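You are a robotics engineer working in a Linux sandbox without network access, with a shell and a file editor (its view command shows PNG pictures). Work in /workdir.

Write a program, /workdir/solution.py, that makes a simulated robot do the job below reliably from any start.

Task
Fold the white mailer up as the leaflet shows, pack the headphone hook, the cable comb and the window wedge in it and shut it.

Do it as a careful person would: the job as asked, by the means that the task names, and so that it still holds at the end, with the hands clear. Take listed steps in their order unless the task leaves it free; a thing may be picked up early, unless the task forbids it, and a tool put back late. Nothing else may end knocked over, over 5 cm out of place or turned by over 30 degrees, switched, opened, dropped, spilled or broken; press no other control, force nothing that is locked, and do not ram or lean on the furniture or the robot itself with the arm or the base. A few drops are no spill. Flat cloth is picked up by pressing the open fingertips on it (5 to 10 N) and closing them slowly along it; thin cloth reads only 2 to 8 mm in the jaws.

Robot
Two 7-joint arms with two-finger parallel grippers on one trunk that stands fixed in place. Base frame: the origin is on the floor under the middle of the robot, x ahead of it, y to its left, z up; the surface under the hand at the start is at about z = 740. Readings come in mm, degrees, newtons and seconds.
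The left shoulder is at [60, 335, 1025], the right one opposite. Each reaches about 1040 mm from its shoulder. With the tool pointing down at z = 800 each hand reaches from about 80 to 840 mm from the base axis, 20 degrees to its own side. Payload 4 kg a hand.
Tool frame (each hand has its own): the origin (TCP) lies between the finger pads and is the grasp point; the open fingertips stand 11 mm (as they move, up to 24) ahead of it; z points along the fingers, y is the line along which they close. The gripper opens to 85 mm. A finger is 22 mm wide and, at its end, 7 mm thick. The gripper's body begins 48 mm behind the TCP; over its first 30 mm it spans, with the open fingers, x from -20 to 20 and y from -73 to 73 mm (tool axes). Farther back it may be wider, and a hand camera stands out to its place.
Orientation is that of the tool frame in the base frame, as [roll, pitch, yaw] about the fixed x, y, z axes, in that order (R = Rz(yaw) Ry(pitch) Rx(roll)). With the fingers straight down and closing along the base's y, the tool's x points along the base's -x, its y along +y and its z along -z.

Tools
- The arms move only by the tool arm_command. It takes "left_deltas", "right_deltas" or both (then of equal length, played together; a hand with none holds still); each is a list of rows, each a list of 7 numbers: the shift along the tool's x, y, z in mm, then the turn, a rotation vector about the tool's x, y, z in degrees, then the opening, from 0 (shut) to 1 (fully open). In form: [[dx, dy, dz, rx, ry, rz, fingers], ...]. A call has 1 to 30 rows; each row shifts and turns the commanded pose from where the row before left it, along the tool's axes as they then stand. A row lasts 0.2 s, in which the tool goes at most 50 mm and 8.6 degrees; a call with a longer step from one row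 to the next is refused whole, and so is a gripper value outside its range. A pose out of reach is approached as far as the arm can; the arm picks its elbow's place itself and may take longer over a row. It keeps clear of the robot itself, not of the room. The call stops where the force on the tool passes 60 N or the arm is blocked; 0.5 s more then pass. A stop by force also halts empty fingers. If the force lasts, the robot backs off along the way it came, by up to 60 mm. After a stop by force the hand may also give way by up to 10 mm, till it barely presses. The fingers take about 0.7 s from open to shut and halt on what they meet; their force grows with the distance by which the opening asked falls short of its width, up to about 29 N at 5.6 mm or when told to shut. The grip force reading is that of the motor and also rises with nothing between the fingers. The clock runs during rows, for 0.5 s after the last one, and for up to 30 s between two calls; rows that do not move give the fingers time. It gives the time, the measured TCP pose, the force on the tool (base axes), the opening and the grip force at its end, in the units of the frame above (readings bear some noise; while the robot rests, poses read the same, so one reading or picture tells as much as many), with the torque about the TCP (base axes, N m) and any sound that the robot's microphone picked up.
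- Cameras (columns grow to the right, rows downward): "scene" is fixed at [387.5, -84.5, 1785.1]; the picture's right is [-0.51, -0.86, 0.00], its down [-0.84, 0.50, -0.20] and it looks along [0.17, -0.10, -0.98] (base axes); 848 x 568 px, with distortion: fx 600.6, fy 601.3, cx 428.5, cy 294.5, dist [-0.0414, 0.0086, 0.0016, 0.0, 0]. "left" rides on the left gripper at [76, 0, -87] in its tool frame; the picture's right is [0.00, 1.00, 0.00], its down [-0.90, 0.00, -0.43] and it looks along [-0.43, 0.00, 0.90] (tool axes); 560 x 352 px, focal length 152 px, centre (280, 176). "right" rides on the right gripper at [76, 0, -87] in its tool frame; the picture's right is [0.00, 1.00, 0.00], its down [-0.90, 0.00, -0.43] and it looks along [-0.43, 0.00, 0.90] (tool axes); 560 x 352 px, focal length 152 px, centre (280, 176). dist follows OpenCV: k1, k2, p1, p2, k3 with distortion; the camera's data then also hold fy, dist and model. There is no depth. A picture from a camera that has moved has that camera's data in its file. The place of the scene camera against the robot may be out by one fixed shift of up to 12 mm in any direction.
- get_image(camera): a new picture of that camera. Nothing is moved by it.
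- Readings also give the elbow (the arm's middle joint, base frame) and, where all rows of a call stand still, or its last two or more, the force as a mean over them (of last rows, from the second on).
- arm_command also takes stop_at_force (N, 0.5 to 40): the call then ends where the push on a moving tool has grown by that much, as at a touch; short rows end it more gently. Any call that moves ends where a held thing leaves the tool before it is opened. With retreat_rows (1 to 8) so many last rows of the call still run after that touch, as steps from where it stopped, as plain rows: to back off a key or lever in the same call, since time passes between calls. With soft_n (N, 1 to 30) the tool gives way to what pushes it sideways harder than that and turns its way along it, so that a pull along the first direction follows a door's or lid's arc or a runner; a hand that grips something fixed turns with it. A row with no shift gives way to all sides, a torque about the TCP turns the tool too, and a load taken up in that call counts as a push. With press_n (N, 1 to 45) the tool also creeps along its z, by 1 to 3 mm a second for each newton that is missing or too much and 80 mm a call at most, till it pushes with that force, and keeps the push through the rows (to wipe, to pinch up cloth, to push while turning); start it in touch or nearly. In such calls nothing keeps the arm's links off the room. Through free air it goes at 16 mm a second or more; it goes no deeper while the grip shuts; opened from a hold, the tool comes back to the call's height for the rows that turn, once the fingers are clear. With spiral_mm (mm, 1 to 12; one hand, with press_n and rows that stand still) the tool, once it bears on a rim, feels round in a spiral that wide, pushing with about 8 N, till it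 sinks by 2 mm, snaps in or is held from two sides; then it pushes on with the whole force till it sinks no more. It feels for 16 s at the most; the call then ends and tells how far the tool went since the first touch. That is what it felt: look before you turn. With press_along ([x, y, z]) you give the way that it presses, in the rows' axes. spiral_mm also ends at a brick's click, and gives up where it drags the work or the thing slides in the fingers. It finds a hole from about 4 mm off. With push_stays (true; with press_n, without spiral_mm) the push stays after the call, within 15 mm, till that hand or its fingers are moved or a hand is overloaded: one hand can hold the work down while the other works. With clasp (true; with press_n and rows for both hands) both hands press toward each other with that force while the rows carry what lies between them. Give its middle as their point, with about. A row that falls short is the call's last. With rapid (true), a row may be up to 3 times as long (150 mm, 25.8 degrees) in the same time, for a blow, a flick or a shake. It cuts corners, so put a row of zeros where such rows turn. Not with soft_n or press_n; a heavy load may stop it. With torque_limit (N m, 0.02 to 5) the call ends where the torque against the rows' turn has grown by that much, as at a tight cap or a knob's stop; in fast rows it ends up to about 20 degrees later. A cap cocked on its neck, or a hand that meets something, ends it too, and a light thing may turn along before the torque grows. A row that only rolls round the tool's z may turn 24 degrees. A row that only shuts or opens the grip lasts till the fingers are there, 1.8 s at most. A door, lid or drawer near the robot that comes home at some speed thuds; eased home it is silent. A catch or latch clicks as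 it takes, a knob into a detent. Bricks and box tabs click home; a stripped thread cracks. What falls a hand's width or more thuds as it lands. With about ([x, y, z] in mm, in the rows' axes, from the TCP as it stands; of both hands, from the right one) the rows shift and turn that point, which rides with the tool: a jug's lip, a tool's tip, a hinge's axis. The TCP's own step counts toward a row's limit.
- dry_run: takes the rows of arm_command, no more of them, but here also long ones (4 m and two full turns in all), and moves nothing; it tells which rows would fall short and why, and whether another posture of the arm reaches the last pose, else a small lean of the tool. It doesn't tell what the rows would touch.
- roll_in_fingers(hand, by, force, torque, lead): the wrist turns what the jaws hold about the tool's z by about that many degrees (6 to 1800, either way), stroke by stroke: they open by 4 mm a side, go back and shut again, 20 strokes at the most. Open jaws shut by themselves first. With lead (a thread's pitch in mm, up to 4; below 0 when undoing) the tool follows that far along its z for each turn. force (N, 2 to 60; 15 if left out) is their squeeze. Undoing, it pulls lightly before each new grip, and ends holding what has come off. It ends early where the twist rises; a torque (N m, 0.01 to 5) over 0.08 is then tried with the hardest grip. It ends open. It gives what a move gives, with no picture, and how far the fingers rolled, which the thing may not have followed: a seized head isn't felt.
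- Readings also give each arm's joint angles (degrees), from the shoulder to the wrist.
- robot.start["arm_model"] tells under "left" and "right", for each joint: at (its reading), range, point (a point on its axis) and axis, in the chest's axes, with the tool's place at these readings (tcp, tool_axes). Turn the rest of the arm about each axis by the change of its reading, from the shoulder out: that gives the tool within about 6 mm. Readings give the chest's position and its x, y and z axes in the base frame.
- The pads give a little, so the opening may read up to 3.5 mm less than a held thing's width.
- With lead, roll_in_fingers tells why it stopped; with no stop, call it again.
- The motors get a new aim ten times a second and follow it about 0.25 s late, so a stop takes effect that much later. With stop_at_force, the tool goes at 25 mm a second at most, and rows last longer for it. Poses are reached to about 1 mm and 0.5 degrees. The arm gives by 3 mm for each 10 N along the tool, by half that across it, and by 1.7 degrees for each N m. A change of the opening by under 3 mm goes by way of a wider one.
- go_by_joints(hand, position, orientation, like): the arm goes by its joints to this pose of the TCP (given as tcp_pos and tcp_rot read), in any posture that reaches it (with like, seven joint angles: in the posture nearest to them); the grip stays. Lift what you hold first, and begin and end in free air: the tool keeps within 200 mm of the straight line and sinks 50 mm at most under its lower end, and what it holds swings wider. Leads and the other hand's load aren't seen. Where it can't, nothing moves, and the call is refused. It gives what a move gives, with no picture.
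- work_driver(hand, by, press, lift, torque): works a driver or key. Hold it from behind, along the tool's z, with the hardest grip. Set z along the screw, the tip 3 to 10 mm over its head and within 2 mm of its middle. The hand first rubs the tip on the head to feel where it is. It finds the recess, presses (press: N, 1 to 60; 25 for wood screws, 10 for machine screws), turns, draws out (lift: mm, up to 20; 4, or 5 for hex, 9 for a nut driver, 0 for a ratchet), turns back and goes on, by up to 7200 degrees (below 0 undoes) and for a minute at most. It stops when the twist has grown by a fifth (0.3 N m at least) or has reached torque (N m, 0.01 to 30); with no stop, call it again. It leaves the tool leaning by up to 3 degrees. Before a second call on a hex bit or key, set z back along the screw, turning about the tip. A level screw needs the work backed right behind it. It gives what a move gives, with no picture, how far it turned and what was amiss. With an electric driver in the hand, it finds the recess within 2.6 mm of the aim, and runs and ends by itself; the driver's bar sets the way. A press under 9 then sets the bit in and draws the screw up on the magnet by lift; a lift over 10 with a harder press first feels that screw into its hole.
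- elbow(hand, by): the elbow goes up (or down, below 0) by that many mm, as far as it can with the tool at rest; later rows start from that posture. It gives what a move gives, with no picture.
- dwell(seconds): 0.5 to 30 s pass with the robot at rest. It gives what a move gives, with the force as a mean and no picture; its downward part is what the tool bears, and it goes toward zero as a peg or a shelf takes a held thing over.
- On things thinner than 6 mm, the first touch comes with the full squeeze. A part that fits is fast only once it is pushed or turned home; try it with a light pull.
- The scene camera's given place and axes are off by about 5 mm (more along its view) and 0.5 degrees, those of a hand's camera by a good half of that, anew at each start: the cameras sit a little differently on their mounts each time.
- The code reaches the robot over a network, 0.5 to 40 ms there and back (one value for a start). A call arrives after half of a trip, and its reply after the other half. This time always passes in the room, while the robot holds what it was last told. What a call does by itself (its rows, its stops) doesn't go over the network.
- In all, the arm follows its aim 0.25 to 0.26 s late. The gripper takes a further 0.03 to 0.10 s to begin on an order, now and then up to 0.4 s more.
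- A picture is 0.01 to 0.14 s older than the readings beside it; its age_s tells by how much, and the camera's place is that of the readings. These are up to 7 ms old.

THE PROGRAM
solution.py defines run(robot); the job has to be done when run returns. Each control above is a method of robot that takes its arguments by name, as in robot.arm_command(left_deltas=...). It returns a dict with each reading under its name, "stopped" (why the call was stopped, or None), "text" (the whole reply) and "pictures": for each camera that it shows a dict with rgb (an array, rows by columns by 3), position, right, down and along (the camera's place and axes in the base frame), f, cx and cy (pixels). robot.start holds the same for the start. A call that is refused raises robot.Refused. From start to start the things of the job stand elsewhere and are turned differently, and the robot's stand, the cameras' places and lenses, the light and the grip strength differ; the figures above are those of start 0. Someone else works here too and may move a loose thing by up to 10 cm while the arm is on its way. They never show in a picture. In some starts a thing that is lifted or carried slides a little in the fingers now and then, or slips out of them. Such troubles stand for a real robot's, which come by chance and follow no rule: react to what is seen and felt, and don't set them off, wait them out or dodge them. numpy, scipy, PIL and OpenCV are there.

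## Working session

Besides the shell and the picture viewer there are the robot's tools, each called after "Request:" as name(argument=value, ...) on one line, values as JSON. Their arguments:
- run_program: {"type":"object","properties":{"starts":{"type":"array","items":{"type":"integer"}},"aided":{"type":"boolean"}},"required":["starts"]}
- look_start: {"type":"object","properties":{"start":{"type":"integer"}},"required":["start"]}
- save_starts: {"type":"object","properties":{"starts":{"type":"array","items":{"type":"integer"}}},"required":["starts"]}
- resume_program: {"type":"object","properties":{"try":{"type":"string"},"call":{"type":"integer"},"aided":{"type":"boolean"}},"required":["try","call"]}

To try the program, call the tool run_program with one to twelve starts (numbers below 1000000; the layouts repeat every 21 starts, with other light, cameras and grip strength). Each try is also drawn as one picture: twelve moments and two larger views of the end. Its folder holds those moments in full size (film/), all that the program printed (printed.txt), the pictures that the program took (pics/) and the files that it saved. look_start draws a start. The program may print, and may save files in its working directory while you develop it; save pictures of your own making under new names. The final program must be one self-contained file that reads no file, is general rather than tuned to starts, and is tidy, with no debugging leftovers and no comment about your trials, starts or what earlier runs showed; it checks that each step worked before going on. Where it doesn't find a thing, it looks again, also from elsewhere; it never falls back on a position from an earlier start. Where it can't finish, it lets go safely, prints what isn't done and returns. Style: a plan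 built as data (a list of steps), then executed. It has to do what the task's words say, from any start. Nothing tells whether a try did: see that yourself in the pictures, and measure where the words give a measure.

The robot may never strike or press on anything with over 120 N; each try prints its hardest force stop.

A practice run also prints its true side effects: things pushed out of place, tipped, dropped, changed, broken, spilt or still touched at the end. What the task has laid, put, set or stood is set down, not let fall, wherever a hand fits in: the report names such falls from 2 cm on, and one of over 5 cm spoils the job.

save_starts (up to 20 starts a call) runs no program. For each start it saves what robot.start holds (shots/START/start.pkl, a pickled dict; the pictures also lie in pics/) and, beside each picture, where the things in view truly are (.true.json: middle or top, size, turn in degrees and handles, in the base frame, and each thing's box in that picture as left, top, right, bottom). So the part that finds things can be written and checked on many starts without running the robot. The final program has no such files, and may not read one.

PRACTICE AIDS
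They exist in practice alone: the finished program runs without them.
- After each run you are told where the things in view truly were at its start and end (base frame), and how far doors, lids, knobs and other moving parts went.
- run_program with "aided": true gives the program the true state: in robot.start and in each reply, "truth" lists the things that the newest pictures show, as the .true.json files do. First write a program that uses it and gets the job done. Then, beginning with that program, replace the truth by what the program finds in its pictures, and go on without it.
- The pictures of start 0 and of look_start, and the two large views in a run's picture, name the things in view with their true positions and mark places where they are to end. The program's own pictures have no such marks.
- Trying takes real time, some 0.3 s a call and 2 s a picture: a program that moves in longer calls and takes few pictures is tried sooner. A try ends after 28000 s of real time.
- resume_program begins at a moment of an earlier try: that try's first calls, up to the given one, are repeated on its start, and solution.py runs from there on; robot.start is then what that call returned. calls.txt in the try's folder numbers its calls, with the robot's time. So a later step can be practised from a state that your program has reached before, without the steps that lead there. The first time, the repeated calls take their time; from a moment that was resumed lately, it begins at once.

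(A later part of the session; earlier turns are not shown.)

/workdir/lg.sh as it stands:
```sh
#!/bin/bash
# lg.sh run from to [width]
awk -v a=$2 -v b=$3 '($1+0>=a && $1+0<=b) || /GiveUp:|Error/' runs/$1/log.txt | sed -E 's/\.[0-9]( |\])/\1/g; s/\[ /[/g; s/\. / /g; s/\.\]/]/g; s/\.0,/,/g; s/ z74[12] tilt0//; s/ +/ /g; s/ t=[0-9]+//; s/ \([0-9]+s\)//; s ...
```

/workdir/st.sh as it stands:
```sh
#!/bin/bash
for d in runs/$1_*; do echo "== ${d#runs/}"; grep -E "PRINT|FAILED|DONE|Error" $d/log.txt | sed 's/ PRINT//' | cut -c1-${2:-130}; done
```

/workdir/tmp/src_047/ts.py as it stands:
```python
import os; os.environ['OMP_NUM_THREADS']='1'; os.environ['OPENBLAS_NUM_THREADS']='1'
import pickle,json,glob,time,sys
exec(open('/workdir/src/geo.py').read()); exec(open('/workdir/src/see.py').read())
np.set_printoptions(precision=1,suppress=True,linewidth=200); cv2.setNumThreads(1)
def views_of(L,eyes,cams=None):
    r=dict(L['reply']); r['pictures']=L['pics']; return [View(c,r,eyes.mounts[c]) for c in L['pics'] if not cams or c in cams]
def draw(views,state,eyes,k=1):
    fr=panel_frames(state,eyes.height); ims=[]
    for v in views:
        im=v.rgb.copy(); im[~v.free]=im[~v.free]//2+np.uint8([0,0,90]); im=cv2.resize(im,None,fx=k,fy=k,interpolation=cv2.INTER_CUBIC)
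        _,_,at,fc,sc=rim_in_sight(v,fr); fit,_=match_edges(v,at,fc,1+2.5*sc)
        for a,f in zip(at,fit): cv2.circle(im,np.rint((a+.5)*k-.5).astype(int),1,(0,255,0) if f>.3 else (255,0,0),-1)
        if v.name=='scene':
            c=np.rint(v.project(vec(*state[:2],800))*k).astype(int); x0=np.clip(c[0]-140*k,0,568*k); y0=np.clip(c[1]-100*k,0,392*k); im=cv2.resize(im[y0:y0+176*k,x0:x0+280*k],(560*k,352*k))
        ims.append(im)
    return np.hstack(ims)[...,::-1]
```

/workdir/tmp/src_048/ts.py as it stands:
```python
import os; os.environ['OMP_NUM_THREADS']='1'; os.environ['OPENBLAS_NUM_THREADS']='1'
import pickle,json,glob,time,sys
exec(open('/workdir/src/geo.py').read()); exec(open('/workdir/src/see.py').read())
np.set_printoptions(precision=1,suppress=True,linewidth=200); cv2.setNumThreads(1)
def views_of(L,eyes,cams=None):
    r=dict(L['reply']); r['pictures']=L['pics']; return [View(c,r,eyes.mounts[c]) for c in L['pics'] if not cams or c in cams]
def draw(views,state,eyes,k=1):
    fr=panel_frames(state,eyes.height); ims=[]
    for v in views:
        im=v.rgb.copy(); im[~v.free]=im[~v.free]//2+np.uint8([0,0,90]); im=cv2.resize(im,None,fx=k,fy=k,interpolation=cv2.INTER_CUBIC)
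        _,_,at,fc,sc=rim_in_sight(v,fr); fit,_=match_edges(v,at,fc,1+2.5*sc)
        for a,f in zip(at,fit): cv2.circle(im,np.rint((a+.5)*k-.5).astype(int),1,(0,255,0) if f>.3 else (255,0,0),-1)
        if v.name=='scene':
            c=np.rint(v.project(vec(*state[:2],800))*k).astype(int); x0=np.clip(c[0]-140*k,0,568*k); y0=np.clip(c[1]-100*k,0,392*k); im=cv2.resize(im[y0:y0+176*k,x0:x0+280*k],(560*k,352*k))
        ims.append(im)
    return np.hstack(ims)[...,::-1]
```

Request:
run_program(starts=[29,21,22,23,24,27], aided=true)

```text
start 29: the program ran to its end; ended at 761 s after 636 calls; force stops 0; side effects: none; picture: runs/049_start29/film.png
truly, at the start (base frame, mm): white mailer middle [634.0, 8.0, 741.0], turned 74.0 degrees; headphone hook middle [572.0, -291.0, 748.0], turned -46.0 degrees; white mailer inside top [631.0, 9.0, 743.0], turned 74.0 degrees; cable comb middle [572.0, 311.0, 748.0], turned 18.0 degrees; window wedge middle [713.0, -199.0, 748.0], turned 47.0 degrees; white mailer right lid wing middle [496.0, 158.0, 741.0], turned to 0.0 degrees (shut 90.0, open 0.0); white mailer left inner wall middle [580.0, -178.0, 741.0], turned to 0.0 degrees (shut 90.0, open 0.0); white mailer right back ear middle [583.0, 143.0, 741.0], turned to 0.0 degrees (shut 90.0, open 0.0); white mailer left wall top middle [590.0, -145.0, 741.0], turned to 0.0 degrees (shut 90.0, open 0.0); white mailer left back ear middle [519.0, -78.0, 741.0], turned to 0.0 degrees (shut 90.0, open 0.0); white mailer left outer wall middle [599.0, -112.0, 741.0], turned to -0.0 degrees (shut 90.0, open 0.0); white mailer lid middle [467.0, 57.0, 741.0], turned to -0.0 degrees (shut 90.0, open 0.0); white mailer back wall middle [550.0, 33.0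, 741.0], turned to -0.0 degrees (shut 90.0, open 0.0); white mailer right outer wall middle [669.0, 128.0, 741.0], turned to -0.0 degrees (shut 90.0, open 0.0); white mailer tuck flap middle [388.0, 80.0, 741.0], turned to -0.0 degrees (shut 90.0, open 0.0); white mailer left lid wing middle [437.0, -44.0, 741.0], turned to 0.0 degrees (shut 90.0, open 0.0)
truly, at the end (base frame, mm): white mailer middle [566.0, 14.0, 741.0], turned -87.0 degrees; white mailer right wall top middle [571.0, -76.0, 804.0], turned to 91.1 degrees (shut 90.0, open 0.0); white mailer left wall top middle [561.0, 104.0, 804.0], turned to 92.3 degrees (shut 90.0, open 0.0); white mailer right outer wall middle [571.0, -79.0, 773.0], turned to 89.6 degrees (shut 90.0, open 0.0); white mailer left outer wall middle [561.0, 108.0, 773.0], turned to 89.6 degrees (shut 90.0, open 0.0); white mailer right inner wall middle [571.0, -72.0, 773.0], turned to 88.3 degrees (shut 90.0, open 0.0); white mailer right lid wing middle [572.0, -64.0, 780.0], turned to 98.2 degrees (shut 90.0, open 0.0); white mailer left inner wall middle [561.0, 101.0, 773.0], turned to 87.0 degrees (shut 90.0, open 0.0); white mailer lid middle [568.0, 14.0, 803.0], turned to 91.8 degrees (shut 90.0, open 0.0); white mailer front wall middle [509.0, 11.0, 773.0], turned to 89.1 degrees (shut 90.0, open 0.0); white mailer tuck flap middle [513.0, 11.0, 773.0], turned to 87.7 degrees (shut 90.0, open 0.0); white mailer back wall middle [622.0, 17.0, 773.0], turned to 90.1 degrees (shut 90.0, open 0.0); leaflet middle [899.0, 162.0, 873.0], turned -73.0 degrees
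truly, parts that move: white mailer right lid wing turns from 90 (shut) to 0 (open) degrees: 0 at the start, 0 to 171.9 on the way, 98.2 at the end; white mailer left inner wall turns from 90 (shut) to 0 (open) degrees: 0 at the start, 0 to 109.8 on the way, 87 at the end; white mailer right back ear turns from 90 (shut) to 0 (open) degrees: 0 at the start, -30.8 to 158.8 on the way, 89.5 at the end; white mailer left wall top turns from 90 (shut) to 0 (open) degrees: 0 at the start, -1.2 to 98.1 on the way, 92.3 at the end; white mailer left back ear turns from 90 (shut) to 0 (open) degrees: 0 at the start, -30.8 to 155.2 on the way, 89.5 at the end; white mailer left outer wall turns from 90 (shut) to 0 (open) degrees: -0 at the start, -0 to 90.4 on the way, 89.6 at the end; white mailer lid turns from 90 (shut) to 0 (open) degrees: -0 at the start, -8.7 to 91.8 on the way, 91.8 at the end; white mailer back wall turns from 90 (shut) to 0 (open) degrees: -0 at the start, -0.1 to 149 on the way, 90.1 at the end

start 21: the program ran to its end; ended at 624 s after 494 calls; force stops 0; side effects: none; picture: runs/049_start21/film.png
truly, at the start (base frame, mm): white mailer middle [510.0, -74.0, 741.0], turned -65.0 degrees; headphone hook middle [498.0, -472.0, 748.0], turned -146.0 degrees; white mailer inside top [514.0, -73.0, 743.0], turned -65.0 degrees; cable comb middle [618.0, 187.0, 748.0], turned 54.0 degrees; window wedge middle [799.0, -292.0, 748.0], turned -115.0 degrees; white mailer left back ear middle [540.0, 66.0, 741.0], turned to 0.0 degrees (shut 90.0, open 0.0); white mailer left inner wall middle [428.0, 102.0, 741.0], turned to 0.0 degrees (shut 90.0, open 0.0); white mailer left wall top middle [443.0, 70.0, 741.0],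 turned to 0.0 degrees (shut 90.0, open 0.0); white mailer left lid wing middle [624.0, 95.0, 741.0], turned to 0.0 degrees (shut 90.0, open 0.0); white mailer left outer wall middle [458.0, 39.0, 741.0], turned to -0.0 degrees (shut 90.0, open 0.0); white mailer back wall middle [590.0, -37.0, 741.0], turned to -0.0 degrees (shut 90.0, open 0.0); white mailer lid middle [668.0, -1.0, 741.0], turned to -0.0 degrees (shut 90.0, open 0.0); white mailer left front ear middle [383.0, -7.0, 741.0], turned to -0.0 degrees (shut 90.0, open 0.0); white mailer right inner wall middle [592.0, -250.0, 741.0], turned to 0.0 degrees (shut 90.0, open 0.0); white mailer tuck flap middle [743.0, 34.0, 741.0], turned to -0.0 degrees (shut 90.0, open 0.0); white mailer right wall top middle [578.0, -219.0, 741.0], turned to 0.0 degrees (shut 90.0, open 0.0)
truly, at the end (base frame, mm): white mailer middle [563.0, -10.0, 741.0], turned -86.0 degrees; white mailer left wall top middle [557.0, 80.0, 804.0], turned to 91.9 degrees (shut 90.0, open 0.0); white mailer right wall top middle [570.0, -100.0, 805.0], turned to 88.9 degrees (shut 90.0, open 0.0); white mailer left outer wall middle [556.0, 84.0, 773.0], turned to 89.6 degrees (shut 90.0, open 0.0); white mailer right outer wall middle [570.0, -103.0, 773.0], turned to 89.6 degrees (shut 90.0, open 0.0); white mailer left inner wall middle [557.0, 77.0, 773.0], turned to 87.4 degrees (shut 90.0, open 0.0); white mailer right inner wall middle [570.0, -96.0, 774.0], turned to 90.4 degrees (shut 90.0, open 0.0); white mailer right lid wing middle [571.0, -89.0, 780.0], turned to 96.3 degrees (shut 90.0, open 0.0); white mailer lid middle [565.0, -9.0, 803.0], turned to 92.1 degrees (shut 90.0, open 0.0); white mailer front wall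 middle [506.0, -14.0, 773.0], turned to 88.9 degrees (shut 90.0, open 0.0); white mailer tuck flap middle [510.0, -14.0, 773.0], turned to 87.4 degrees (shut 90.0, open 0.0); white mailer back wall middle [620.0, -5.0, 773.0], turned to 89.7 degrees (shut 90.0, open 0.0)
truly, parts that move: white mailer left back ear turns from 90 (shut) to 0 (open) degrees: 0 at the start, -32.7 to 157.9 on the way, 89.5 at the end; white mailer left inner wall turns from 90 (shut) to 0 (open) degrees: 0 at the start, 0 to 110 on the way, 87.4 at the end; white mailer left wall top turns from 90 (shut) to 0 (open) degrees: 0 at the start, -1.3 to 98.1 on the way, 91.9 at the end; white mailer left lid wing turns from 90 (shut) to 0 (open) degrees: 0 at the start, 0 to 172 on the way, 99.8 at the end; white mailer left outer wall turns from 90 (shut) to 0 (open) degrees: -0 at the start, -0 to 90.4 on the way, 89.6 at the end; white mailer back wall turns from 90 (shut) to 0 (open) degrees: -0 at the start, -0.2 to 149.4 on the way, 89.7 at the end; white mailer lid turns from 90 (shut) to 0 (open) degrees: -0 at the start, -8.6 to 92.1 on the way, 92.1 at the end; white mailer left front ear turns from 90 (shut) to 0 (open) degrees: -0 at the start, -3 to 162.3 on the way, 89.5 at the end

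start 22: the program ran to its end; ended at 717 s after 558 calls; force stops 0; side effects: none; picture: runs/049_start22/film.png
truly, at the start (base frame, mm): white mailer middle [551.0, 77.0, 741.0], turned -78.0 degrees; headphone hook middle [447.0, -199.0, 748.0], turned 17.0 degrees; white mailer inside top [555.0, 78.0, 743.0], turned -78.0 degrees; cable comb middle [655.0, 297.0, 748.0], turned -34.0 degrees; window wedge middle [651.0, -187.0, 748.0], turned 119.0 degrees; white mailer left front ear middle [443.0, 172.0, 741.0], turned to -0.0 degrees (shut 90.0, open 0.0); white mailer right inner wall middle [592.0, -113.0, 741.0], turned to 0.0 degrees (shut 90.0, open 0.0); white mailer right front ear middle [491.0, -53.0, 741.0], turned to -0.0 degrees (shut 90.0, open 0.0); white mailer right wall top middle [585.0, -79.0, 741.0], turned to 0.0 degrees (shut 90.0, open 0.0); white mailer left outer wall middle [525.0, 200.0, 741.0], turned to -0.0 degrees (shut 90.0, open 0.0); white mailer front wall middle [466.0, 59.0, 741.0], turned to 0.0 degrees (shut 90.0, open 0.0); white mailer left wall top middle [518.0, 234.0, 741.0], turned to 0.0 degrees (shut 90.0, open 0.0); white mailer left inner wall middle [511.0, 267.0, 741.0], turned to 0.0 degrees (shut 90.0, open 0.0); white mailer right outer wall middle [578.0, -45.0, 741.0], turned to -0.0 degrees (shut 90.0, open 0.0); white mailer left back ear middle [612.0, 208.0, 741.0], turned to 0.0 degrees (shut 90.0, open 0.0); white mailer back wall middle [638.0, 96.0, 741.0], turned to -0.0 degrees (shut 90.0, open 0.0)
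truly, at the end (base frame, mm): white mailer middle [542.0, 14.0, 741.0], turned -86.0 degrees; white mailer right wall top middle [548.0, -76.0, 804.0], turned to 91.3 degrees (shut 90.0, open 0.0); white mailer left wall top middle [537.0, 104.0, 804.0], turned to 92.9 degrees (shut 90.0, open 0.0); white mailer right outer wall middle [548.0, -79.0, 773.0], turned to 89.6 degrees (shut 90.0, open 0.0); white mailer left outer wall middle [536.0, 108.0, 773.0], turned to 89.6 degrees (shut 90.0, open 0.0); white mailer right lid wing middle [547.0, -65.0, 781.0], turned to 95.7 degrees (shut 90.0, open 0.0); white mailer right inner wall middle [547.0, -72.0, 773.0], turned to 88.1 degrees (shut 90.0, open 0.0); white mailer left lid wing middle [537.0, 94.0, 781.0], turned to 95.8 degrees (shut 90.0, open 0.0); white mailer left inner wall middle [537.0, 101.0, 773.0], turned to 86.5 degrees (shut 90.0, open 0.0); white mailer lid middle [542.0, 14.0, 804.0], turned to 89.4 degrees (shut 90.0, open 0.0); white mailer tuck flap middle [488.0, 11.0, 775.0], turned to 90.2 degrees (shut 90.0, open 0.0); white mailer front wall middle [485.0, 11.0, 773.0], turned to 89.1 degrees (shut 90.0, open 0.0); white mailer back wall middle [598.0, 18.0, 773.0], turned to 91.2 degrees (shut 90.0, open 0.0)
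truly, parts that move: white mailer left front ear turns from 90 (shut) to 0 (open) degrees: -0 at the start, -4.8 to 162.3 on the way, 89.5 at the end; white mailer right inner wall turns from 90 (shut) to 0 (open) degrees: 0 at the start, 0 to 122.2 on the way, 88.1 at the end; white mailer right front ear turns from 90 (shut) to 0 (open) degrees: -0 at the start, -4.8 to 159.8 on the way, 89.5 at the end; white mailer right wall top turns from 90 (shut) to 0 (open) degrees: 0 at the start, 0 to 94.1 on the way, 91.3 at the end; white mailer left outer wall turns from 90 (shut) to 0 (open) degrees: -0 at the start, -0.1 to 90.4 on the way, 89.6 at the end; white mailer front wall turns from 90 (shut) to 0 (open) degrees: 0 at the start, 0 to 137.2 on the way, 89.1 at the end; white mailer left wall top turns from 90 (shut) to 0 (open) degrees: 0 at the start, -1.3 to 99.2 on the way, 92.9 at the end; white mailer left inner wall turns from 90 (shut) to 0 (open) degrees: 0 at the start, 0 to 110.4 on the way, 86.5 at the end

start 23: the program ran to its end; ended at 633 s after 504 calls; force stops 0; side effects: none; picture: runs/049_start23/film.png
truly, at the start (base frame, mm): white mailer middle [507.0, -36.0, 741.0], turned -88.0 degrees; headphone hook middle [770.0, -282.0, 748.0], turned 11.0 degrees; white mailer inside top [511.0, -36.0, 743.0], turned -88.0 degrees; cable comb middle [653.0, 182.0, 748.0], turned 59.0 degrees; window wedge middle [686.0, -258.0, 748.0], turned -109.0 degrees; white mailer left wall top middle [501.0, 124.0, 741.0], turned to 0.0 degrees (shut 90.0, open 0.0); white mailer left inner wall middle [500.0, 158.0, 741.0], turned to 0.0 degrees (shut 90.0, open 0.0); white mailer left outer wall middle [502.0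, 89.0, 741.0], turned to -0.0 degrees (shut 90.0, open 0.0); white mailer left back ear middle [589.0, 82.0, 741.0], turned to 0.0 degrees (shut 90.0, open 0.0); white mailer left front ear middle [416.0, 76.0, 741.0], turned to -0.0 degrees (shut 90.0, open 0.0); white mailer right inner wall middle [513.0, -230.0, 741.0], turned to 0.0 degrees (shut 90.0, open 0.0); white mailer left lid wing middle [678.0, 75.0, 741.0], turned to 0.0 degrees (shut 90.0, open 0.0); white mailer right wall top middle [512.0, -196.0, 741.0], turned to 0.0 degrees (shut 90.0, open 0.0); white mailer back wall middle [595.0, -33.0, 741.0], turned to -0.0 degrees (shut 90.0, open 0.0); white mailer front wall middle [419.0, -39.0, 741.0], turned to 0.0 degrees (shut 90.0, open 0.0); white mailer right outer wall middle [511.0, -161.0, 741.0], turned to -0.0 degrees (shut 90.0, open 0.0)
truly, at the end (base frame, mm): white mailer middle [571.0, -5.0, 741.0], turned -87.0 degrees; white mailer right wall top middle [575.0, -95.0, 805.0], turned to 88.8 degrees (shut 90.0, open 0.0); white mailer left wall top middle [567.0, 85.0, 804.0], turned to 92.8 degrees (shut 90.0, open 0.0); white mailer right outer wall middle [575.0, -98.0, 773.0], turned to 89.6 degrees (shut 90.0, open 0.0); white mailer right lid wing middle [575.0, -85.0, 780.0], turned to 92.8 degrees (shut 90.0, open 0.0); white mailer right inner wall middle [575.0, -91.0, 774.0], turned to 90.5 degrees (shut 90.0, open 0.0); white mailer left outer wall middle [567.0, 89.0, 773.0], turned to 89.6 degrees (shut 90.0, open 0.0); white mailer left inner wall middle [567.0, 82.0, 773.0], turned to 86.6 degrees (shut 90.0, open 0.0); white mailer lid middle [571.0, -5.0, 803.0], turned to 90.0 degrees (shut 90.0, open 0.0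); white mailer tuck flap middle [517.0, -7.0, 774.0], turned to 89.6 degrees (shut 90.0, open 0.0); white mailer front wall middle [514.0, -7.0, 773.0], turned to 89.1 degrees (shut 90.0, open 0.0); white mailer back wall middle [627.0, -2.0, 773.0], turned to 91.2 degrees (shut 90.0, open 0.0)
truly, parts that move: white mailer left wall top turns from 90 (shut) to 0 (open) degrees: 0 at the start, -1.2 to 98.3 on the way, 92.8 at the end; white mailer left inner wall turns from 90 (shut) to 0 (open) degrees: 0 at the start, 0 to 109.1 on the way, 86.6 at the end; white mailer left outer wall turns from 90 (shut) to 0 (open) degrees: -0 at the start, -0 to 90.4 on the way, 89.6 at the end; white mailer left back ear turns from 90 (shut) to 0 (open) degrees: 0 at the start, -36.4 to 157.7 on the way, 89.5 at the end; white mailer left front ear turns from 90 (shut) to 0 (open) degrees: -0 at the start, -6 to 162.3 on the way, 89.5 at the end; white mailer right inner wall turns from 90 (shut) to 0 (open) degrees: 0 at the start, 0 to 121.5 on the way, 90.5 at the end; white mailer left lid wing turns from 90 (shut) to 0 (open) degrees: 0 at the start, 0 to 170.9 on the way, 95.7 at the end; white mailer right wall top turns from 90 (shut) to 0 (open) degrees: 0 at the start, 0 to 92.1 on the way, 88.8 at the end

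start 24: the program ran to its end; ended at 733 s after 558 calls; force stops 0; side effects: none; picture: runs/049_start24/film.png
truly, at the start (base frame, mm): white mailer middle [442.0, -50.0, 741.0], turned -81.0 degrees; headphone hook middle [517.0, -354.0, 748.0], turned -140.0 degrees; white mailer inside top [446.0, -49.0, 743.0], turned -81.0 degrees; cable comb middle [777.0, 229.0, 748.0], turned 151.0 degrees; window wedge middle [733.0, -222.0, 748.0], turned -152.0 degrees; white mailer left back ear middle [511.0, 77.0, 741.0], turned to 0.0 degrees (shut 90.0, open 0.0); white mailer left lid wing middle [599.0, 80.0, 741.0], turned to 0.0 degrees (shut 90.0, open 0.0); white mailer left outer wall middle [424.0, 74.0, 741.0], turned to -0.0 degrees (shut 90.0, open 0.0); white mailer left wall top middle [418.0, 108.0, 741.0], turned to 0.0 degrees (shut 90.0, open 0.0); white mailer back wall middle [530.0, -37.0, 741.0], turned to -0.0 degrees (shut 90.0, open 0.0); white mailer lid middle [615.0, -24.0, 741.0], turned to -0.0 degrees (shut 90.0, open 0.0); white mailer left inner wall middle [413.0, 142.0, 741.0], turned to 0.0 degrees (shut 90.0, open 0.0); white mailer tuck flap middle [697.0, -11.0, 741.0], turned to -0.0 degrees (shut 90.0, open 0.0); white mailer right inner wall middle [472.0, -242.0, 741.0], turned to 0.0 degrees (shut 90.0, open 0.0); white mailer left front ear middle [339.0, 51.0, 741.0], turned to -0.0 degrees (shut 90.0, open 0.0); white mailer right wall top middle [467.0, -208.0, 741.0], turned to 0.0 degrees (shut 90.0, open 0.0)
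truly, at the end (base frame, mm): white mailer middle [547.0, -4.0, 741.0], turned -89.0 degrees; white mailer right wall top middle [548.0, -94.0, 805.0], turned to 88.9 degrees (shut 90.0, open 0.0); white mailer left wall top middle [545.0, 86.0, 804.0], turned to 93.7 degrees (shut 90.0, open 0.0); white mailer right outer wall middle [548.0, -98.0, 773.0], turned to 89.6 degrees (shut 90.0, open 0.0); white mailer left outer wall middle [545.0, 89.0, 773.0], turned to 89.6 degrees (shut 90.0, open 0.0); white mailer right inner wall middle [548.0, -91.0, 774.0], turned to 90.5 degrees (shut 90.0, open 0.0); white mailer right lid wing middle [550.0, -84.0, 779.0], turned to 95.2 degrees (shut 90.0, open 0.0); white mailer left inner wall middle [545.0, 82.0, 773.0], turned to 85.6 degrees (shut 90.0, open 0.0); white mailer lid middle [548.0, -4.0, 802.0], turned to 92.4 degrees (shut 90.0, open 0.0); white mailer front wall middle [490.0, -5.0, 773.0], turned to 89.6 degrees (shut 90.0, open 0.0); white mailer tuck flap middle [493.0, -5.0, 772.0], turned to 87.1 degrees (shut 90.0, open 0.0); white mailer back wall middle [603.0, -3.0, 773.0], turned to 90.1 degrees (shut 90.0, open 0.0)
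truly, parts that move: white mailer left back ear turns from 90 (shut) to 0 (open) degrees: 0 at the start, -41.4 to 154.4 on the way, 89.5 at the end; white mailer left lid wing turns from 90 (shut) to 0 (open) degrees: 0 at the start, 0 to 171.3 on the way, 98.4 at the end; white mailer left outer wall turns from 90 (shut) to 0 (open) degrees: -0 at the start, -0 to 90.4 on the way, 89.6 at the end; white mailer left wall top turns from 90 (shut) to 0 (open) degrees: 0 at the start, -1.2 to 98.3 on the way, 93.7 at the end; white mailer back wall turns from 90 (shut) to 0 (open) degrees: -0 at the start, -0.2 to 151.6 on the way, 90.1 at the end; white mailer lid turns from 90 (shut) to 0 (open) degrees: -0 at the start, -16 to 92.4 on the way, 92.4 at the end; white mailer left inner wall turns from 90 (shut) to 0 (open) degrees: 0 at the start, 0 to 109.8 on the way, 85.6 at the end; white mailer tuck flap turns from 90 (shut) to 0 (open) degrees: -0 at the start, -0.4 to 118.1 on the way, 87.1 at the end

start 27: the program ran to its end; ended at 635 s after 494 calls; force stops 0; side effects: none; picture: runs/049_start27/film.png
truly, at the start (base frame, mm): white mailer middle [472.0, -72.0, 741.0], turned -72.0 degrees; headphone hook middle [585.0, -369.0, 748.0], turned -111.0 degrees; white mailer inside top [475.0, -71.0, 743.0], turned -72.0 degrees; cable comb middle [480.0, 174.0, 748.0], turned 112.0 degrees; window wedge middle [695.0, -216.0, 748.0], turned 77.0 degrees; white mailer left outer wall middle [432.0, 47.0, 741.0], turned to -0.0 degrees (shut 90.0, open 0.0); white mailer left wall top middle [422.0, 80.0, 741.0], turned to 0.0 degrees (shut 90.0, open 0.0); white mailer left back ear middle [518.0, 64.0, 741.0], turned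 to 0.0 degrees (shut 90.0, open 0.0); white mailer left inner wall middle [411.0, 112.0, 741.0], turned to 0.0 degrees (shut 90.0, open 0.0); white mailer left front ear middle [353.0, 10.0, 741.0], turned to -0.0 degrees (shut 90.0, open 0.0); white mailer right inner wall middle [532.0, -256.0, 741.0], turned to 0.0 degrees (shut 90.0, open 0.0); white mailer back wall middle [555.0, -44.0, 741.0], turned to -0.0 degrees (shut 90.0, open 0.0); white mailer right wall top middle [522.0, -224.0, 741.0], turned to 0.0 degrees (shut 90.0, open 0.0); white mailer left lid wing middle [605.0, 83.0, 741.0], turned to 0.0 degrees (shut 90.0, open 0.0); white mailer right front ear middle [425.0, -208.0, 741.0], turned to -0.0 degrees (shut 90.0, open 0.0); white mailer front wall middle [388.0, -99.0, 741.0], turned to 0.0 degrees (shut 90.0, open 0.0)
truly, at the end (base frame, mm): white mailer middle [585.0, -9.0, 741.0], turned -90.0 degrees; white mailer right wall top middle [585.0, -99.0, 804.0], turned to 90.8 degrees (shut 90.0, open 0.0); white mailer left wall top middle [584.0, 81.0, 804.0], turned to 92.7 degrees (shut 90.0, open 0.0); white mailer right front ear middle [551.0, -99.0, 773.0], turned to 89.5 degrees (shut 90.0, open 0.0); white mailer left front ear middle [551.0, 81.0, 773.0], turned to 89.5 degrees (shut 90.0, open 0.0); white mailer right outer wall middle [585.0, -103.0, 773.0], turned to 89.6 degrees (shut 90.0, open 0.0); white mailer right lid wing middle [586.0, -88.0, 781.0], turned to 97.6 degrees (shut 90.0, open 0.0); white mailer left outer wall middle [584.0, 85.0, 773.0], turned to 89.6 degrees (shut 90.0, open 0.0); white mailer left lid wing middle [586.0, 71.0, 781.0], turned to 94.7 degrees (shut 90.0, open 0.0); white mailer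 left inner wall middle [584.0, 77.0, 773.0], turned to 86.6 degrees (shut 90.0, open 0.0); white mailer lid middle [586.0, -9.0, 804.0], turned to 90.5 degrees (shut 90.0, open 0.0); white mailer tuck flap middle [531.0, -9.0, 775.0], turned to 88.7 degrees (shut 90.0, open 0.0); white mailer front wall middle [526.0, -9.0, 773.0], turned to 85.8 degrees (shut 90.0, open 0.0); white mailer back wall middle [641.0, -9.0, 773.0], turned to 90.2 degrees (shut 90.0, open 0.0); leaflet middle [870.0, 3.0, 873.0], turned -94.0 degrees
truly, parts that move: white mailer left outer wall turns from 90 (shut) to 0 (open) degrees: -0 at the start, -0.1 to 90.4 on the way, 89.6 at the end; white mailer left wall top turns from 90 (shut) to 0 (open) degrees: 0 at the start, -1.3 to 99 on the way, 92.7 at the end; white mailer left back ear turns from 90 (shut) to 0 (open) degrees: 0 at the start, -34.1 to 157.7 on the way, 89.5 at the end; white mailer left inner wall turns from 90 (shut) to 0 (open) degrees: 0 at the start, 0 to 109 on the way, 86.6 at the end; white mailer left front ear turns from 90 (shut) to 0 (open) degrees: -0 at the start, -8 to 157.4 on the way, 89.5 at the end; white mailer right inner wall turns from 90 (shut) to 0 (open) degrees: 0 at the start, 0 to 122.1 on the way, 88.5 at the end; white mailer back wall turns from 90 (shut) to 0 (open) degrees: -0 at the start, -0.1 to 149.8 on the way, 90.2 at the end; white mailer right wall top turns from 90 (shut) to 0 (open) degrees: 0 at the start, 0 to 93.9 on the way, 90.8 at the end
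```

```bash
cd /workdir; ./st.sh 049 170
```

```text
== 049_start21
69 get the window wedge out of the way: the window wedge is not in the fingers
494 DONE
== 049_start22
262 raise the right wall and roll it in: the outer R panel stands at only 14 degrees
282 raise the right wall and roll it in: the outer R panel stands at only 50 degrees
558 DONE
== 049_start23
37 get the headphone hook out of the way: the headphone hook has moved
504 DONE
== 049_start24
424 fold the tuck flap: the tuck panel stands at only 34 degrees
451 fold the tuck flap: the tuck panel stands at only 21 degrees
558 DONE
== 049_start27
494 DONE
== 049_start29
40 get the headphone hook out of the way: the headphone hook has moved
43 clearing the hands: a pose is out of reach
467 pack the headphone hook: the headphone hook has moved
636 DONE
```

```bash
cd /workdir; ./lg.sh 049_start22 222 305 210
```

```text
222 grip_front |+ [42 -56 26] e[3 9 6] F[-0 0 -0] g3
225 LOOK slide B=68 feR=85/89 wR=13 | [556 13 -90] q0.53 err[0 0 0]
226 hold_front |+ [40 -56 25] e[0 -0 -0] F[1 -1 9] g3
227 raise_side |- [-275 -27 99] e[-72 51 -79] F[0 1 0] g0
228 raise_side |+ [39 -56 25] e[0 -0 4] F[0 0 0] g3
229 raise_side |+ [44 -55 63] e[7 0 35] F[-0 0 -0] g3 |- [-262 -29 12] e[13 -1 -87] F[0 -0 0 ] g0
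231 PEEK tilted F=77 B=68 oR=5 | err[1 -1 0] z773 tilt16
232 raise_side |- [-203 -27 12] e[58 0 -0] F[0 -0 0] g0
233 raise_side |+ [38 -55 25] e[-8 0 -36] F[2 -0 9 ] g3 |- [-205 0 24] e[-1 28 10] F[-0 -0 -0] g0
234 raise_side |- [-86 0 113] e[119 0 89] F[-0 -0 0] g0
237 LOOK raise_side B=69? feR=85/89 wR=13? oL=91 tL=7 iL=7 | [558 13 -91] q0.42 err[-0 -0 0]
238 lean_side |- [-187 0 63] e[-100 2 -51 ] F[0 -0 -0] g0
239 lean_side |- [-214 -75 169] e[-13 -79 114] F[-0 0 -0] g0
240 release_fron |+ [71 -58 92 ] e[30 -0 70 ] F[1 -0 -0] g35
241 stand_back |+ [214 -75 170] e[137 -21 80] F[-0 -0 0] g0 |- [-214 -75 169] e[0 -0 -0] F[-0 -0 -0] g0
244 LOOK lean_side F=80? B=69? feR=84/89 wR=13 oL=45 | [557 13 -91] q0.58 err[-0 -0 -0]
244 STEP raise the right wall and roll it in
245 grip_front |+ [215 -74 169] e[0 0 -0] F[0 0 -0] g0 |- [-42 -64 100] e[170 14 -76] F[1 -0 0] g66
246 grip_front |- [-41 -65 26] e[0 -0 -73] F[1 -0 0] g66
247 grip_front |- [-41 -57 26] e[-2 8 6] F[-0 -1 0] g3
250 LOOK slide B=70 feR=84/89 wR=13? oL=45 | [556 14 -91] q0.47 err[-0 -0 0]
251 hold_front |- [-40 -56 26] e[0 -0 0] F[-1 -1 7] g3
252 raise_side |+ [274 -27 100 ] e[72 50 -79] F[0 0 -0] g0
253 raise_side |- [-41 -56 26] e[0 -0 5] F[-0 -0 -0] g3
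254 raise_side |+ [261 -26 12] e[-13 1 -87] F[-0 0 -0] g0 |- [-45 -55 64] e[-7 -0 36] F[0 0 0] g3
256 PEEK tilted F=74 B=70 oL=44 | err[0 0 0] z771 tilt18
257 raise_side |+ [203 -26 13] e[-58 1 0] F[0 -0 0 ] g0
258 raise_side |+ [205 0 23] e[1 28 9] F[0 -0 -0] g0 |- [-41 -54 26] e[7 1 -34] F[-1 -1 9] g3
259 raise_side |+ [86 -0 114] e[-119 -0 91 ] F[0 0 0] g0
262 LOOK raise_side B=73? feR=84/90 oR=14/90 tR=7 iR=7 wR=13 oL=46 | [560 15 -90] q0.31 err[1 -0 0]
262 PRINT raise the right wall and roll it in: the outer R panel stands at only 14 degrees
263 draw_out |+ [178 -7 177] e[91 -2 62] F[0 -0 0] g22 |- [-91 -58 119] e[-49 -0 92] F[-0 0 0] g25
264 rise |+ [178 -6 178] e[-0 1 0] F[-0 -0 -0] g22 |- [-91 -57 129] e[-0 0 10] F[-0 0 -0] g25
265 stand_back |+ [215 -73 169] e[23 -70 -0] F[-0 0 0] g0 |- [-213 -75 170 ] e[-117 -22 41] F[0 -0 -0] g0
268 LOOK carry_out F=92/80 B=72? oR=44? tR=6/1 wR=13? oL=44 | [574 102 -94] q0.55 err[-0 -0 0]
269 grip_front |+ [213 -75 169] e[-94 -7 -0] F[-0 0 -0] g0 |- [-42 -65 99] e[77 36 -77] F[-0 0 -0] g66
270 grip_front |- [-40 -66 26] e[1 -0 -73] F[-0 0 -0] g66
271 grip_front |- [-40 -56 26] e[-1 9 6] F[-0 -0 0 ] g3
272 slide |+ [306 -50 170] e[91 25 0] F[-0 -0 0] g0 |- [50 -52 27] e[92 3 1] F[1 0 0] g3
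275 LOOK slide B=72 feR=85/89 oR=44? tR=6? iR=-3/1 wR=13? oL=44 | [575 16 -89] q0.40 err[0 -0 0] z742 tilt1
276 hold_front |- [-38 -55 25] e[2 1 -0] F[0 -1 10] g3
277 raise_side |+ [272 1 57] e[70 83 -121] F[2 0 -0] g0
278 raise_side |+ [204 1 31] e[-67 1 -25] F[-0 -0 0] g0
279 raise_side |+ [86 -0 113] e[-117 -0 81] F[0 0 -0] g0
282 LOOK raise_side B=74? feR=85/90 oR=50/90 tR=7 iR=7 wR=13 oL=44 | [577 15 -89] q0.29 err[0 -0 0]
282 PRINT raise the right wall and roll it in: the outer R panel stands at only 50 degrees
283 draw_out |+ [174 -4 176] e[89 -1 62] F[0 0 -0] g22 |- [-92 -59 118] e[-52 -1 92] F[-0 0 -0] g25
284 rise |+ [174 -4 178 ] e[0 0 1] F[0 1 -0] g22 |- [-92 -58 131] e[0 0 12] F[0 -0 -0] g25
285 stand_back |+ [215 -74 170] e[27 -73 2] F[0 -1 0] g0 |- [-214 -75 170] e[-118 -21 41] F[-0 -0 -0] g0
288 LOOK carry_out F=91/80 B=73? oR=47? tR=7/1 iR=-4/1 wR=13? oL=43 | [588 98 -92] q0.55 err[-0 -1 0]
289 grip_front |+ [214 -74 170] e[-88 -6 -0] F[0 -0 -0] g0 |- [-42 -65 99] e[82 33 -77] F[1 0 -0] g66
290 grip_front |- [-41 -65 25] e[0 0 -74] F[0 0 0] g66
291 grip_front |- [-41 -55 26] e[-2 10 6] F[-0 0 2] g3
292 slide |+ [301 -61 170] e[87 13 0] F[-0 -0 0] g0 |- [45 -54 26] e[87 1 0] F[-0 -0 3] g3
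295 LOOK slide B=73 feR=84/89 oR=46? tR=7? iR=-4/1 wR=13? oL=43 | [587 15 -90] q0.43 err[-0 -0 -0]
296 hold_front |- [-39 -55 26] e[1 0 0] F[-1 -3 12 ] g3
297 raise_side |+ [273 0 58] e[71 79 -120] F[-1 0 -0] g0
298 raise_side |+ [204 -0 32] e[-68 -0 -25] F[-1 -0 0] g0
299 raise_side |+ [88 0 115] e[-114 0 82] F[0 0 1] g0
302 LOOK raise_side B=74? feR=85/90 oR=88 tR=6 iR=6 wR=12 oL=43 | [589 16 -89] q0.33 err[-0 0 0]
303 bend_inner |+ [57 0 100] e[-39 1 -6] F[0 0 1] g0
304 bend_inner |+ [86 2 89] e[25 2 -16 ] F[0 0 2 ] g66
305 bend_inner |+ [75 1 33] e[-12 -0 -48] F[-1 0 4] g40
```

```bash
cd /workdir; ./lg.sh 049_start24 398 482 210 | grep -v -E "draw_out|rise|stand_back"
```

```text
400 LOOK pack B=89? L=-3 wR=10 iL=90/85 | [589 -9 -90] q0.41 err[-0 1 0]
403 FIND window wedge [590 -2 748 ] 179 up1 true [591, -10, 751] -171 0
403 STEP fold the tuck flap
404 press_wall |+ [214 -75 170] e[-0 -0 0] F[-0 -0 0] g0 |- [-135 -14 110] e[70 61 -64] F[0 -0 -0] g0
405 press_wall |- [-86 -5 71] e[48 10 -38] F[0 0 0] g0
406 press_wall |- [-85 -4 67] e[0 0 -4] F[-3 -3 23] g0
407 press_wall |- [-87 -4 67] e[0 -1 9] F[0 -0 20] g0
410 LOOK press_wall B=89 L=-3 wR=10 iL=90/85 | [589 -9 -90] q0.35 err[-0 1 0]
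411 fold_tuck |+ [153 69 248 ] e[-50 149 63] F[0 0 0] g56
412 fold_tuck |+ [55 67 201] e[-98 -3 -46] F[0 0 -0] g56
413 fold_tuck |+ [53 68 202] e[3 0 2] F[0 0 2] g3
414 fold_tuck |+ [53 57 167] e[-0 -21 -46] F[-3 -1 1] g3
415 fold_tuck |+ [53 57 167] e[-0 -1 1] F[-2 -1 1] g3 |- [-87 -4 67] e[3 0 9 ] F[-0 1 21] g0
417 PEEK tuck over F=90 B=85 L=-6 T=110 oL=90 tL=94 iL=85 tR=88 wR=11 | err[-1 1 -0]
418 fold_tuck |+ [53 42 189] e[-0 -15 30] F[-1 0 0] g3
419 fold_tuck |+ [153 1 216] e[99 -40 27] F[0 -0 0 ] g30
420 leave_wall |- [-213 -76 167] e[-113 -73 113 ] F[0 -0 0] g0
424 LOOK fold_tuck B=87? T=34/59 wR=10 iL=90/85 | [590 -10 -90] q0.34 err[-0 0 -0]
424 PRINT fold the tuck flap: the tuck panel stands at only 34 degrees
430 LOOK carry_out B=87? T=31/59 wR=10 beL=85/90 iL=90/85 | [590 -10 -90] q0.33 err[-0 0 -0]
431 press_wall |+ [214 -73 169] e[0 1 -0] F[0 0 -0] g0 |- [-134 -14 109] e[71 62 -64] F[0 0 0] g0
432 press_wall |- [-86 -4 72] e[48 10 -37] F[-0 0 0] g0
433 press_wall |- [-86 -4 67] e[0 0 -4] F[-2 -4 21] g0
434 press_wall |- [-87 -4 67] e[0 -1 8] F[0 0 20] g0
437 LOOK press_wall B=87 T=31/59 wR=10 beL=85/90 iL=90/85 | [590 -10 -90] q0.29 err[-0 0 -0]
438 fold_tuck |+ [154 37 240] e[-48 111 55] F[-0 -0 -0] g56
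439 fold_tuck |+ [55 55 199] e[-98 19 -41] F[0 -0 0] g56
440 fold_tuck |+ [55 57 204] e[4 1 6] F[0 1 6] g3
441 fold_tuck |+ [53 60 164] e[-0 -0 -44] F[-0 -2 -1] g3
442 fold_tuck |+ [53 60 164] e[-0 0 -0] F[-0 -2 -0] g3 |- [-87 -3 67] e[3 1 8] F[-0 -0 22] g0
444 PEEK tuck over F=89 B=85 L=-11 T=114 oL=90 tL=94 iL=85 tR=88 wR=11 | err[-2 0 -1]
445 fold_tuck |+ [54 45 191] e[0 -14 33] F[2 -0 4] g3
446 fold_tuck |+ [152 4 214] e[98 -39 26 ] F[0 -0 -0] g30
447 leave_wall |- [-212 -78 163] e[-113 -74 109] F[0 0 -0] g0
451 LOOK fold_tuck B=87? T=21/63 wR=11 beL=85/90 iL=90/85 | [592 -10 -89] q0.33 err[-0 0 -0]
451 PRINT fold the tuck flap: the tuck panel stands at only 21 degrees
457 LOOK carry_out B=86? T=105/63 wR=12 beL=84/90 iL=90/85 | [592 -10 -89] q0.31 err[-0 0 -0]
458 press_wall |+ [216 -75 170] e[1 -1 1] F[0 -0 -0] g0 |- [-134 -15 109] e[71 61 -65] F[0 -0 -0] g0
459 press_wall |- [-86 -6 71] e[47 9 -38] F[0 0 -0] g0
460 press_wall |- [-86 -5 67] e[0 -0 -4] F[-3 -4 21] g0
461 press_wall |- [-86 -5 67] e[1 -2 8] F[-1 1 20] g0
464 LOOK press_wall B=86 T=104/63 wR=12? beL=84/91 iL=90/85 | [592 -11 -89] q0.27 err[-0 -0 -0]
465 fold_tuck |+ [154 -2 164] e[-48 68 -30] F[0 -0 -0] g56
466 lift_elbow |+ [154 -2 163] e[0 -0 1] F[0 -0 0] g56 |- [-87 -5 67] e[2 1 8] F[0 1 22] g0 right hand out of reach, approached as far as the arm can: row 1
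467 fold_tuck |+ [56 44 169 ] e[-97 46 6] F[4 -0 1] g56
468 fold_tuck |+ [58 46 171] e[7 -0 2] F[8 -0 6] g3
469 fold_tuck |+ [56 64 167 ] e[2 20 -1] F[5 -1 3] g3
470 fold_tuck |+ [57 64 166] e[3 -0 0] F[5 -0 3] g3 |- [-89 -5 67] e[-0 1 8] F[-2 0 21] g0
472 PEEK tuck over F=89 L=-15 T=117 oL=90 tL=94 iL=85 tR=88 wR=11 | err[-8 -3 -5] z744 tilt2
473 fold_tuck |+ [60 53 193 ] e[6 -10 34] F[8 2 7] g4
474 fold_tuck |+ [155 11 217] e[100 -37 29 ] F[-1 0 -0] g30
475 leave_wall |- [-215 -76 163] e[-116 -71 109] F[-0 -0 0] g0
479 LOOK fold_tuck B=86? L=-6? T=106/68 wR=12 beL=84/90 iL=90/85 | [599 -2 -83] q0.34 err[0 0 -0]
479 STEP fold the right wing
480 grip_front |+ [42 -66 99] e[-169 43 -78] F[-1 -0 0] g67 |- [-214 -75 171 ] e[-0 -15 1] F[-0 -0 -0] g0
481 grip_front |+ [42 -65 27] e[0 0 -72] F[0 -0 -0] g66
482 grip_front |+ [43 -55 26] e[4 10 6] F[-0 1 2 ] g3
```

```bash
cd /workdir; cat tmp/fit.py; cat src/t3.py; python3 tmp/fit.py 049_start24:424 049_start22:262
```

```text
exec(open('/workdir/src/ts.py').read())
rows=[]
for a in sys.argv[1:]:
    r,n=a.split(':'); L=pickle.load(open(f'/workdir/runs/{r}/look{int(n):03d}.pkl','rb')); e=Eyes(740.)
    e.mounts,s=L['fit'] if 'fit' in L and not os.path.exists(f'/workdir/runs/{r}/fit{int(n):03d}.pkl') else pickle.load(open(f'/workdir/runs/{r}/fit{int(n):03d}.pkl','rb'))
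    vs=views_of(L,e)
    if 'T' in os.environ:
        m=L['truth']['white mailer']; s=e.refine(vs,np.r_[m['centre'][:2],m['yaw'],[L['angles'].get(k,0) for k in CREASES]],np.r_[.5,.5,.5,np.full(16,1.)],(3,2))
    im=draw(vs,s,e).copy(); cv2.putText(im,f"{a} {L['label']} {e.quality(vs,s):.2f}",(5,20),0,.6,(0,255,255),2); rows.append(im)
w=max(r.shape[1] for r in rows)
cv2.imwrite('/workdir/tmp/o.png',np.vstack([np.pad(r,((0,0),(0,w-r.shape[1]),(0,0))) for r in rows]))
exec(open('/workdir/src/ts.py').read())
TRUE = {'front wall': 'front', 'back wall': 'back', 'lid': 'lid', 'tuck flap': 'tuck'}
for _s in ('left', 'right'):
    for _a, _b in (('front ear', 'front ear'), ('back ear', 'back ear'), ('outer wall', 'outer'), ('wall top', 'top'), ('inner wall', 'inner'), ('lid wing', 'wing')):
        TRUE[f'{_s} {_a}'] = f'{_b} {_s[0].upper()}'
def one(f):
    L=pickle.load(open(f,'rb'))
    if 'expected' not in L or len(L['pics'])<3: return None
    e=Eyes(740.); e.mounts=L['fit'][0]; vs=views_of(L,e); s=e.follow(vs,L['expected'],L['limits'])
    t={v:L['truth']['white mailer '+k]['now'] for k,v in TRUE.items() if 'white mailer '+k in L['truth']}
    bad=[f'{n}={a:.0f}/{t[n]:.0f}' for n,a in zip(CREASES,s[3:]) if n in t and abs(t[n]-a)>5 and (n in L['limits'])]
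    m=L['truth'].get('white mailer'); d=np.zeros(3)
    if m: d=s[:3]-vec(*m['centre'][:2],m['yaw']); d[2]=(d[2]+180)%360-180
    F=s[3+CREASES.index('front')]
    return f[14:-4].replace('/look',':'),L['label'],bad,d,e.quality(vs,s),F if 'front' not in t and F>5 and 'front' in L['limits'] else None
if __name__=='__main__':
    from multiprocessing import Pool
    fs=sorted(f for p in sys.argv[1:] for f in glob.glob(f'/workdir/runs/{p}*/look*.pkl')); n=k=0; Q=[]
    for r in Pool(2).imap(one,fs,8):
        if r:
            n+=1; Q.append(r[4]); k+=len(r[2])
            if r[2] or abs(r[3]).max()>2.5: print(r[0],r[1],*r[2],r[3] if abs(r[3]).max()>2.5 else '',f'q{r[4]:.2f}')
            elif r[5] and 'F' in os.environ: print('   ',r[0],r[1],f'F={r[5]:.0f}?')
    print(n,'looks',k,'bad; q',np.percentile(Q,[2,10,50]).round(2)*100)
```

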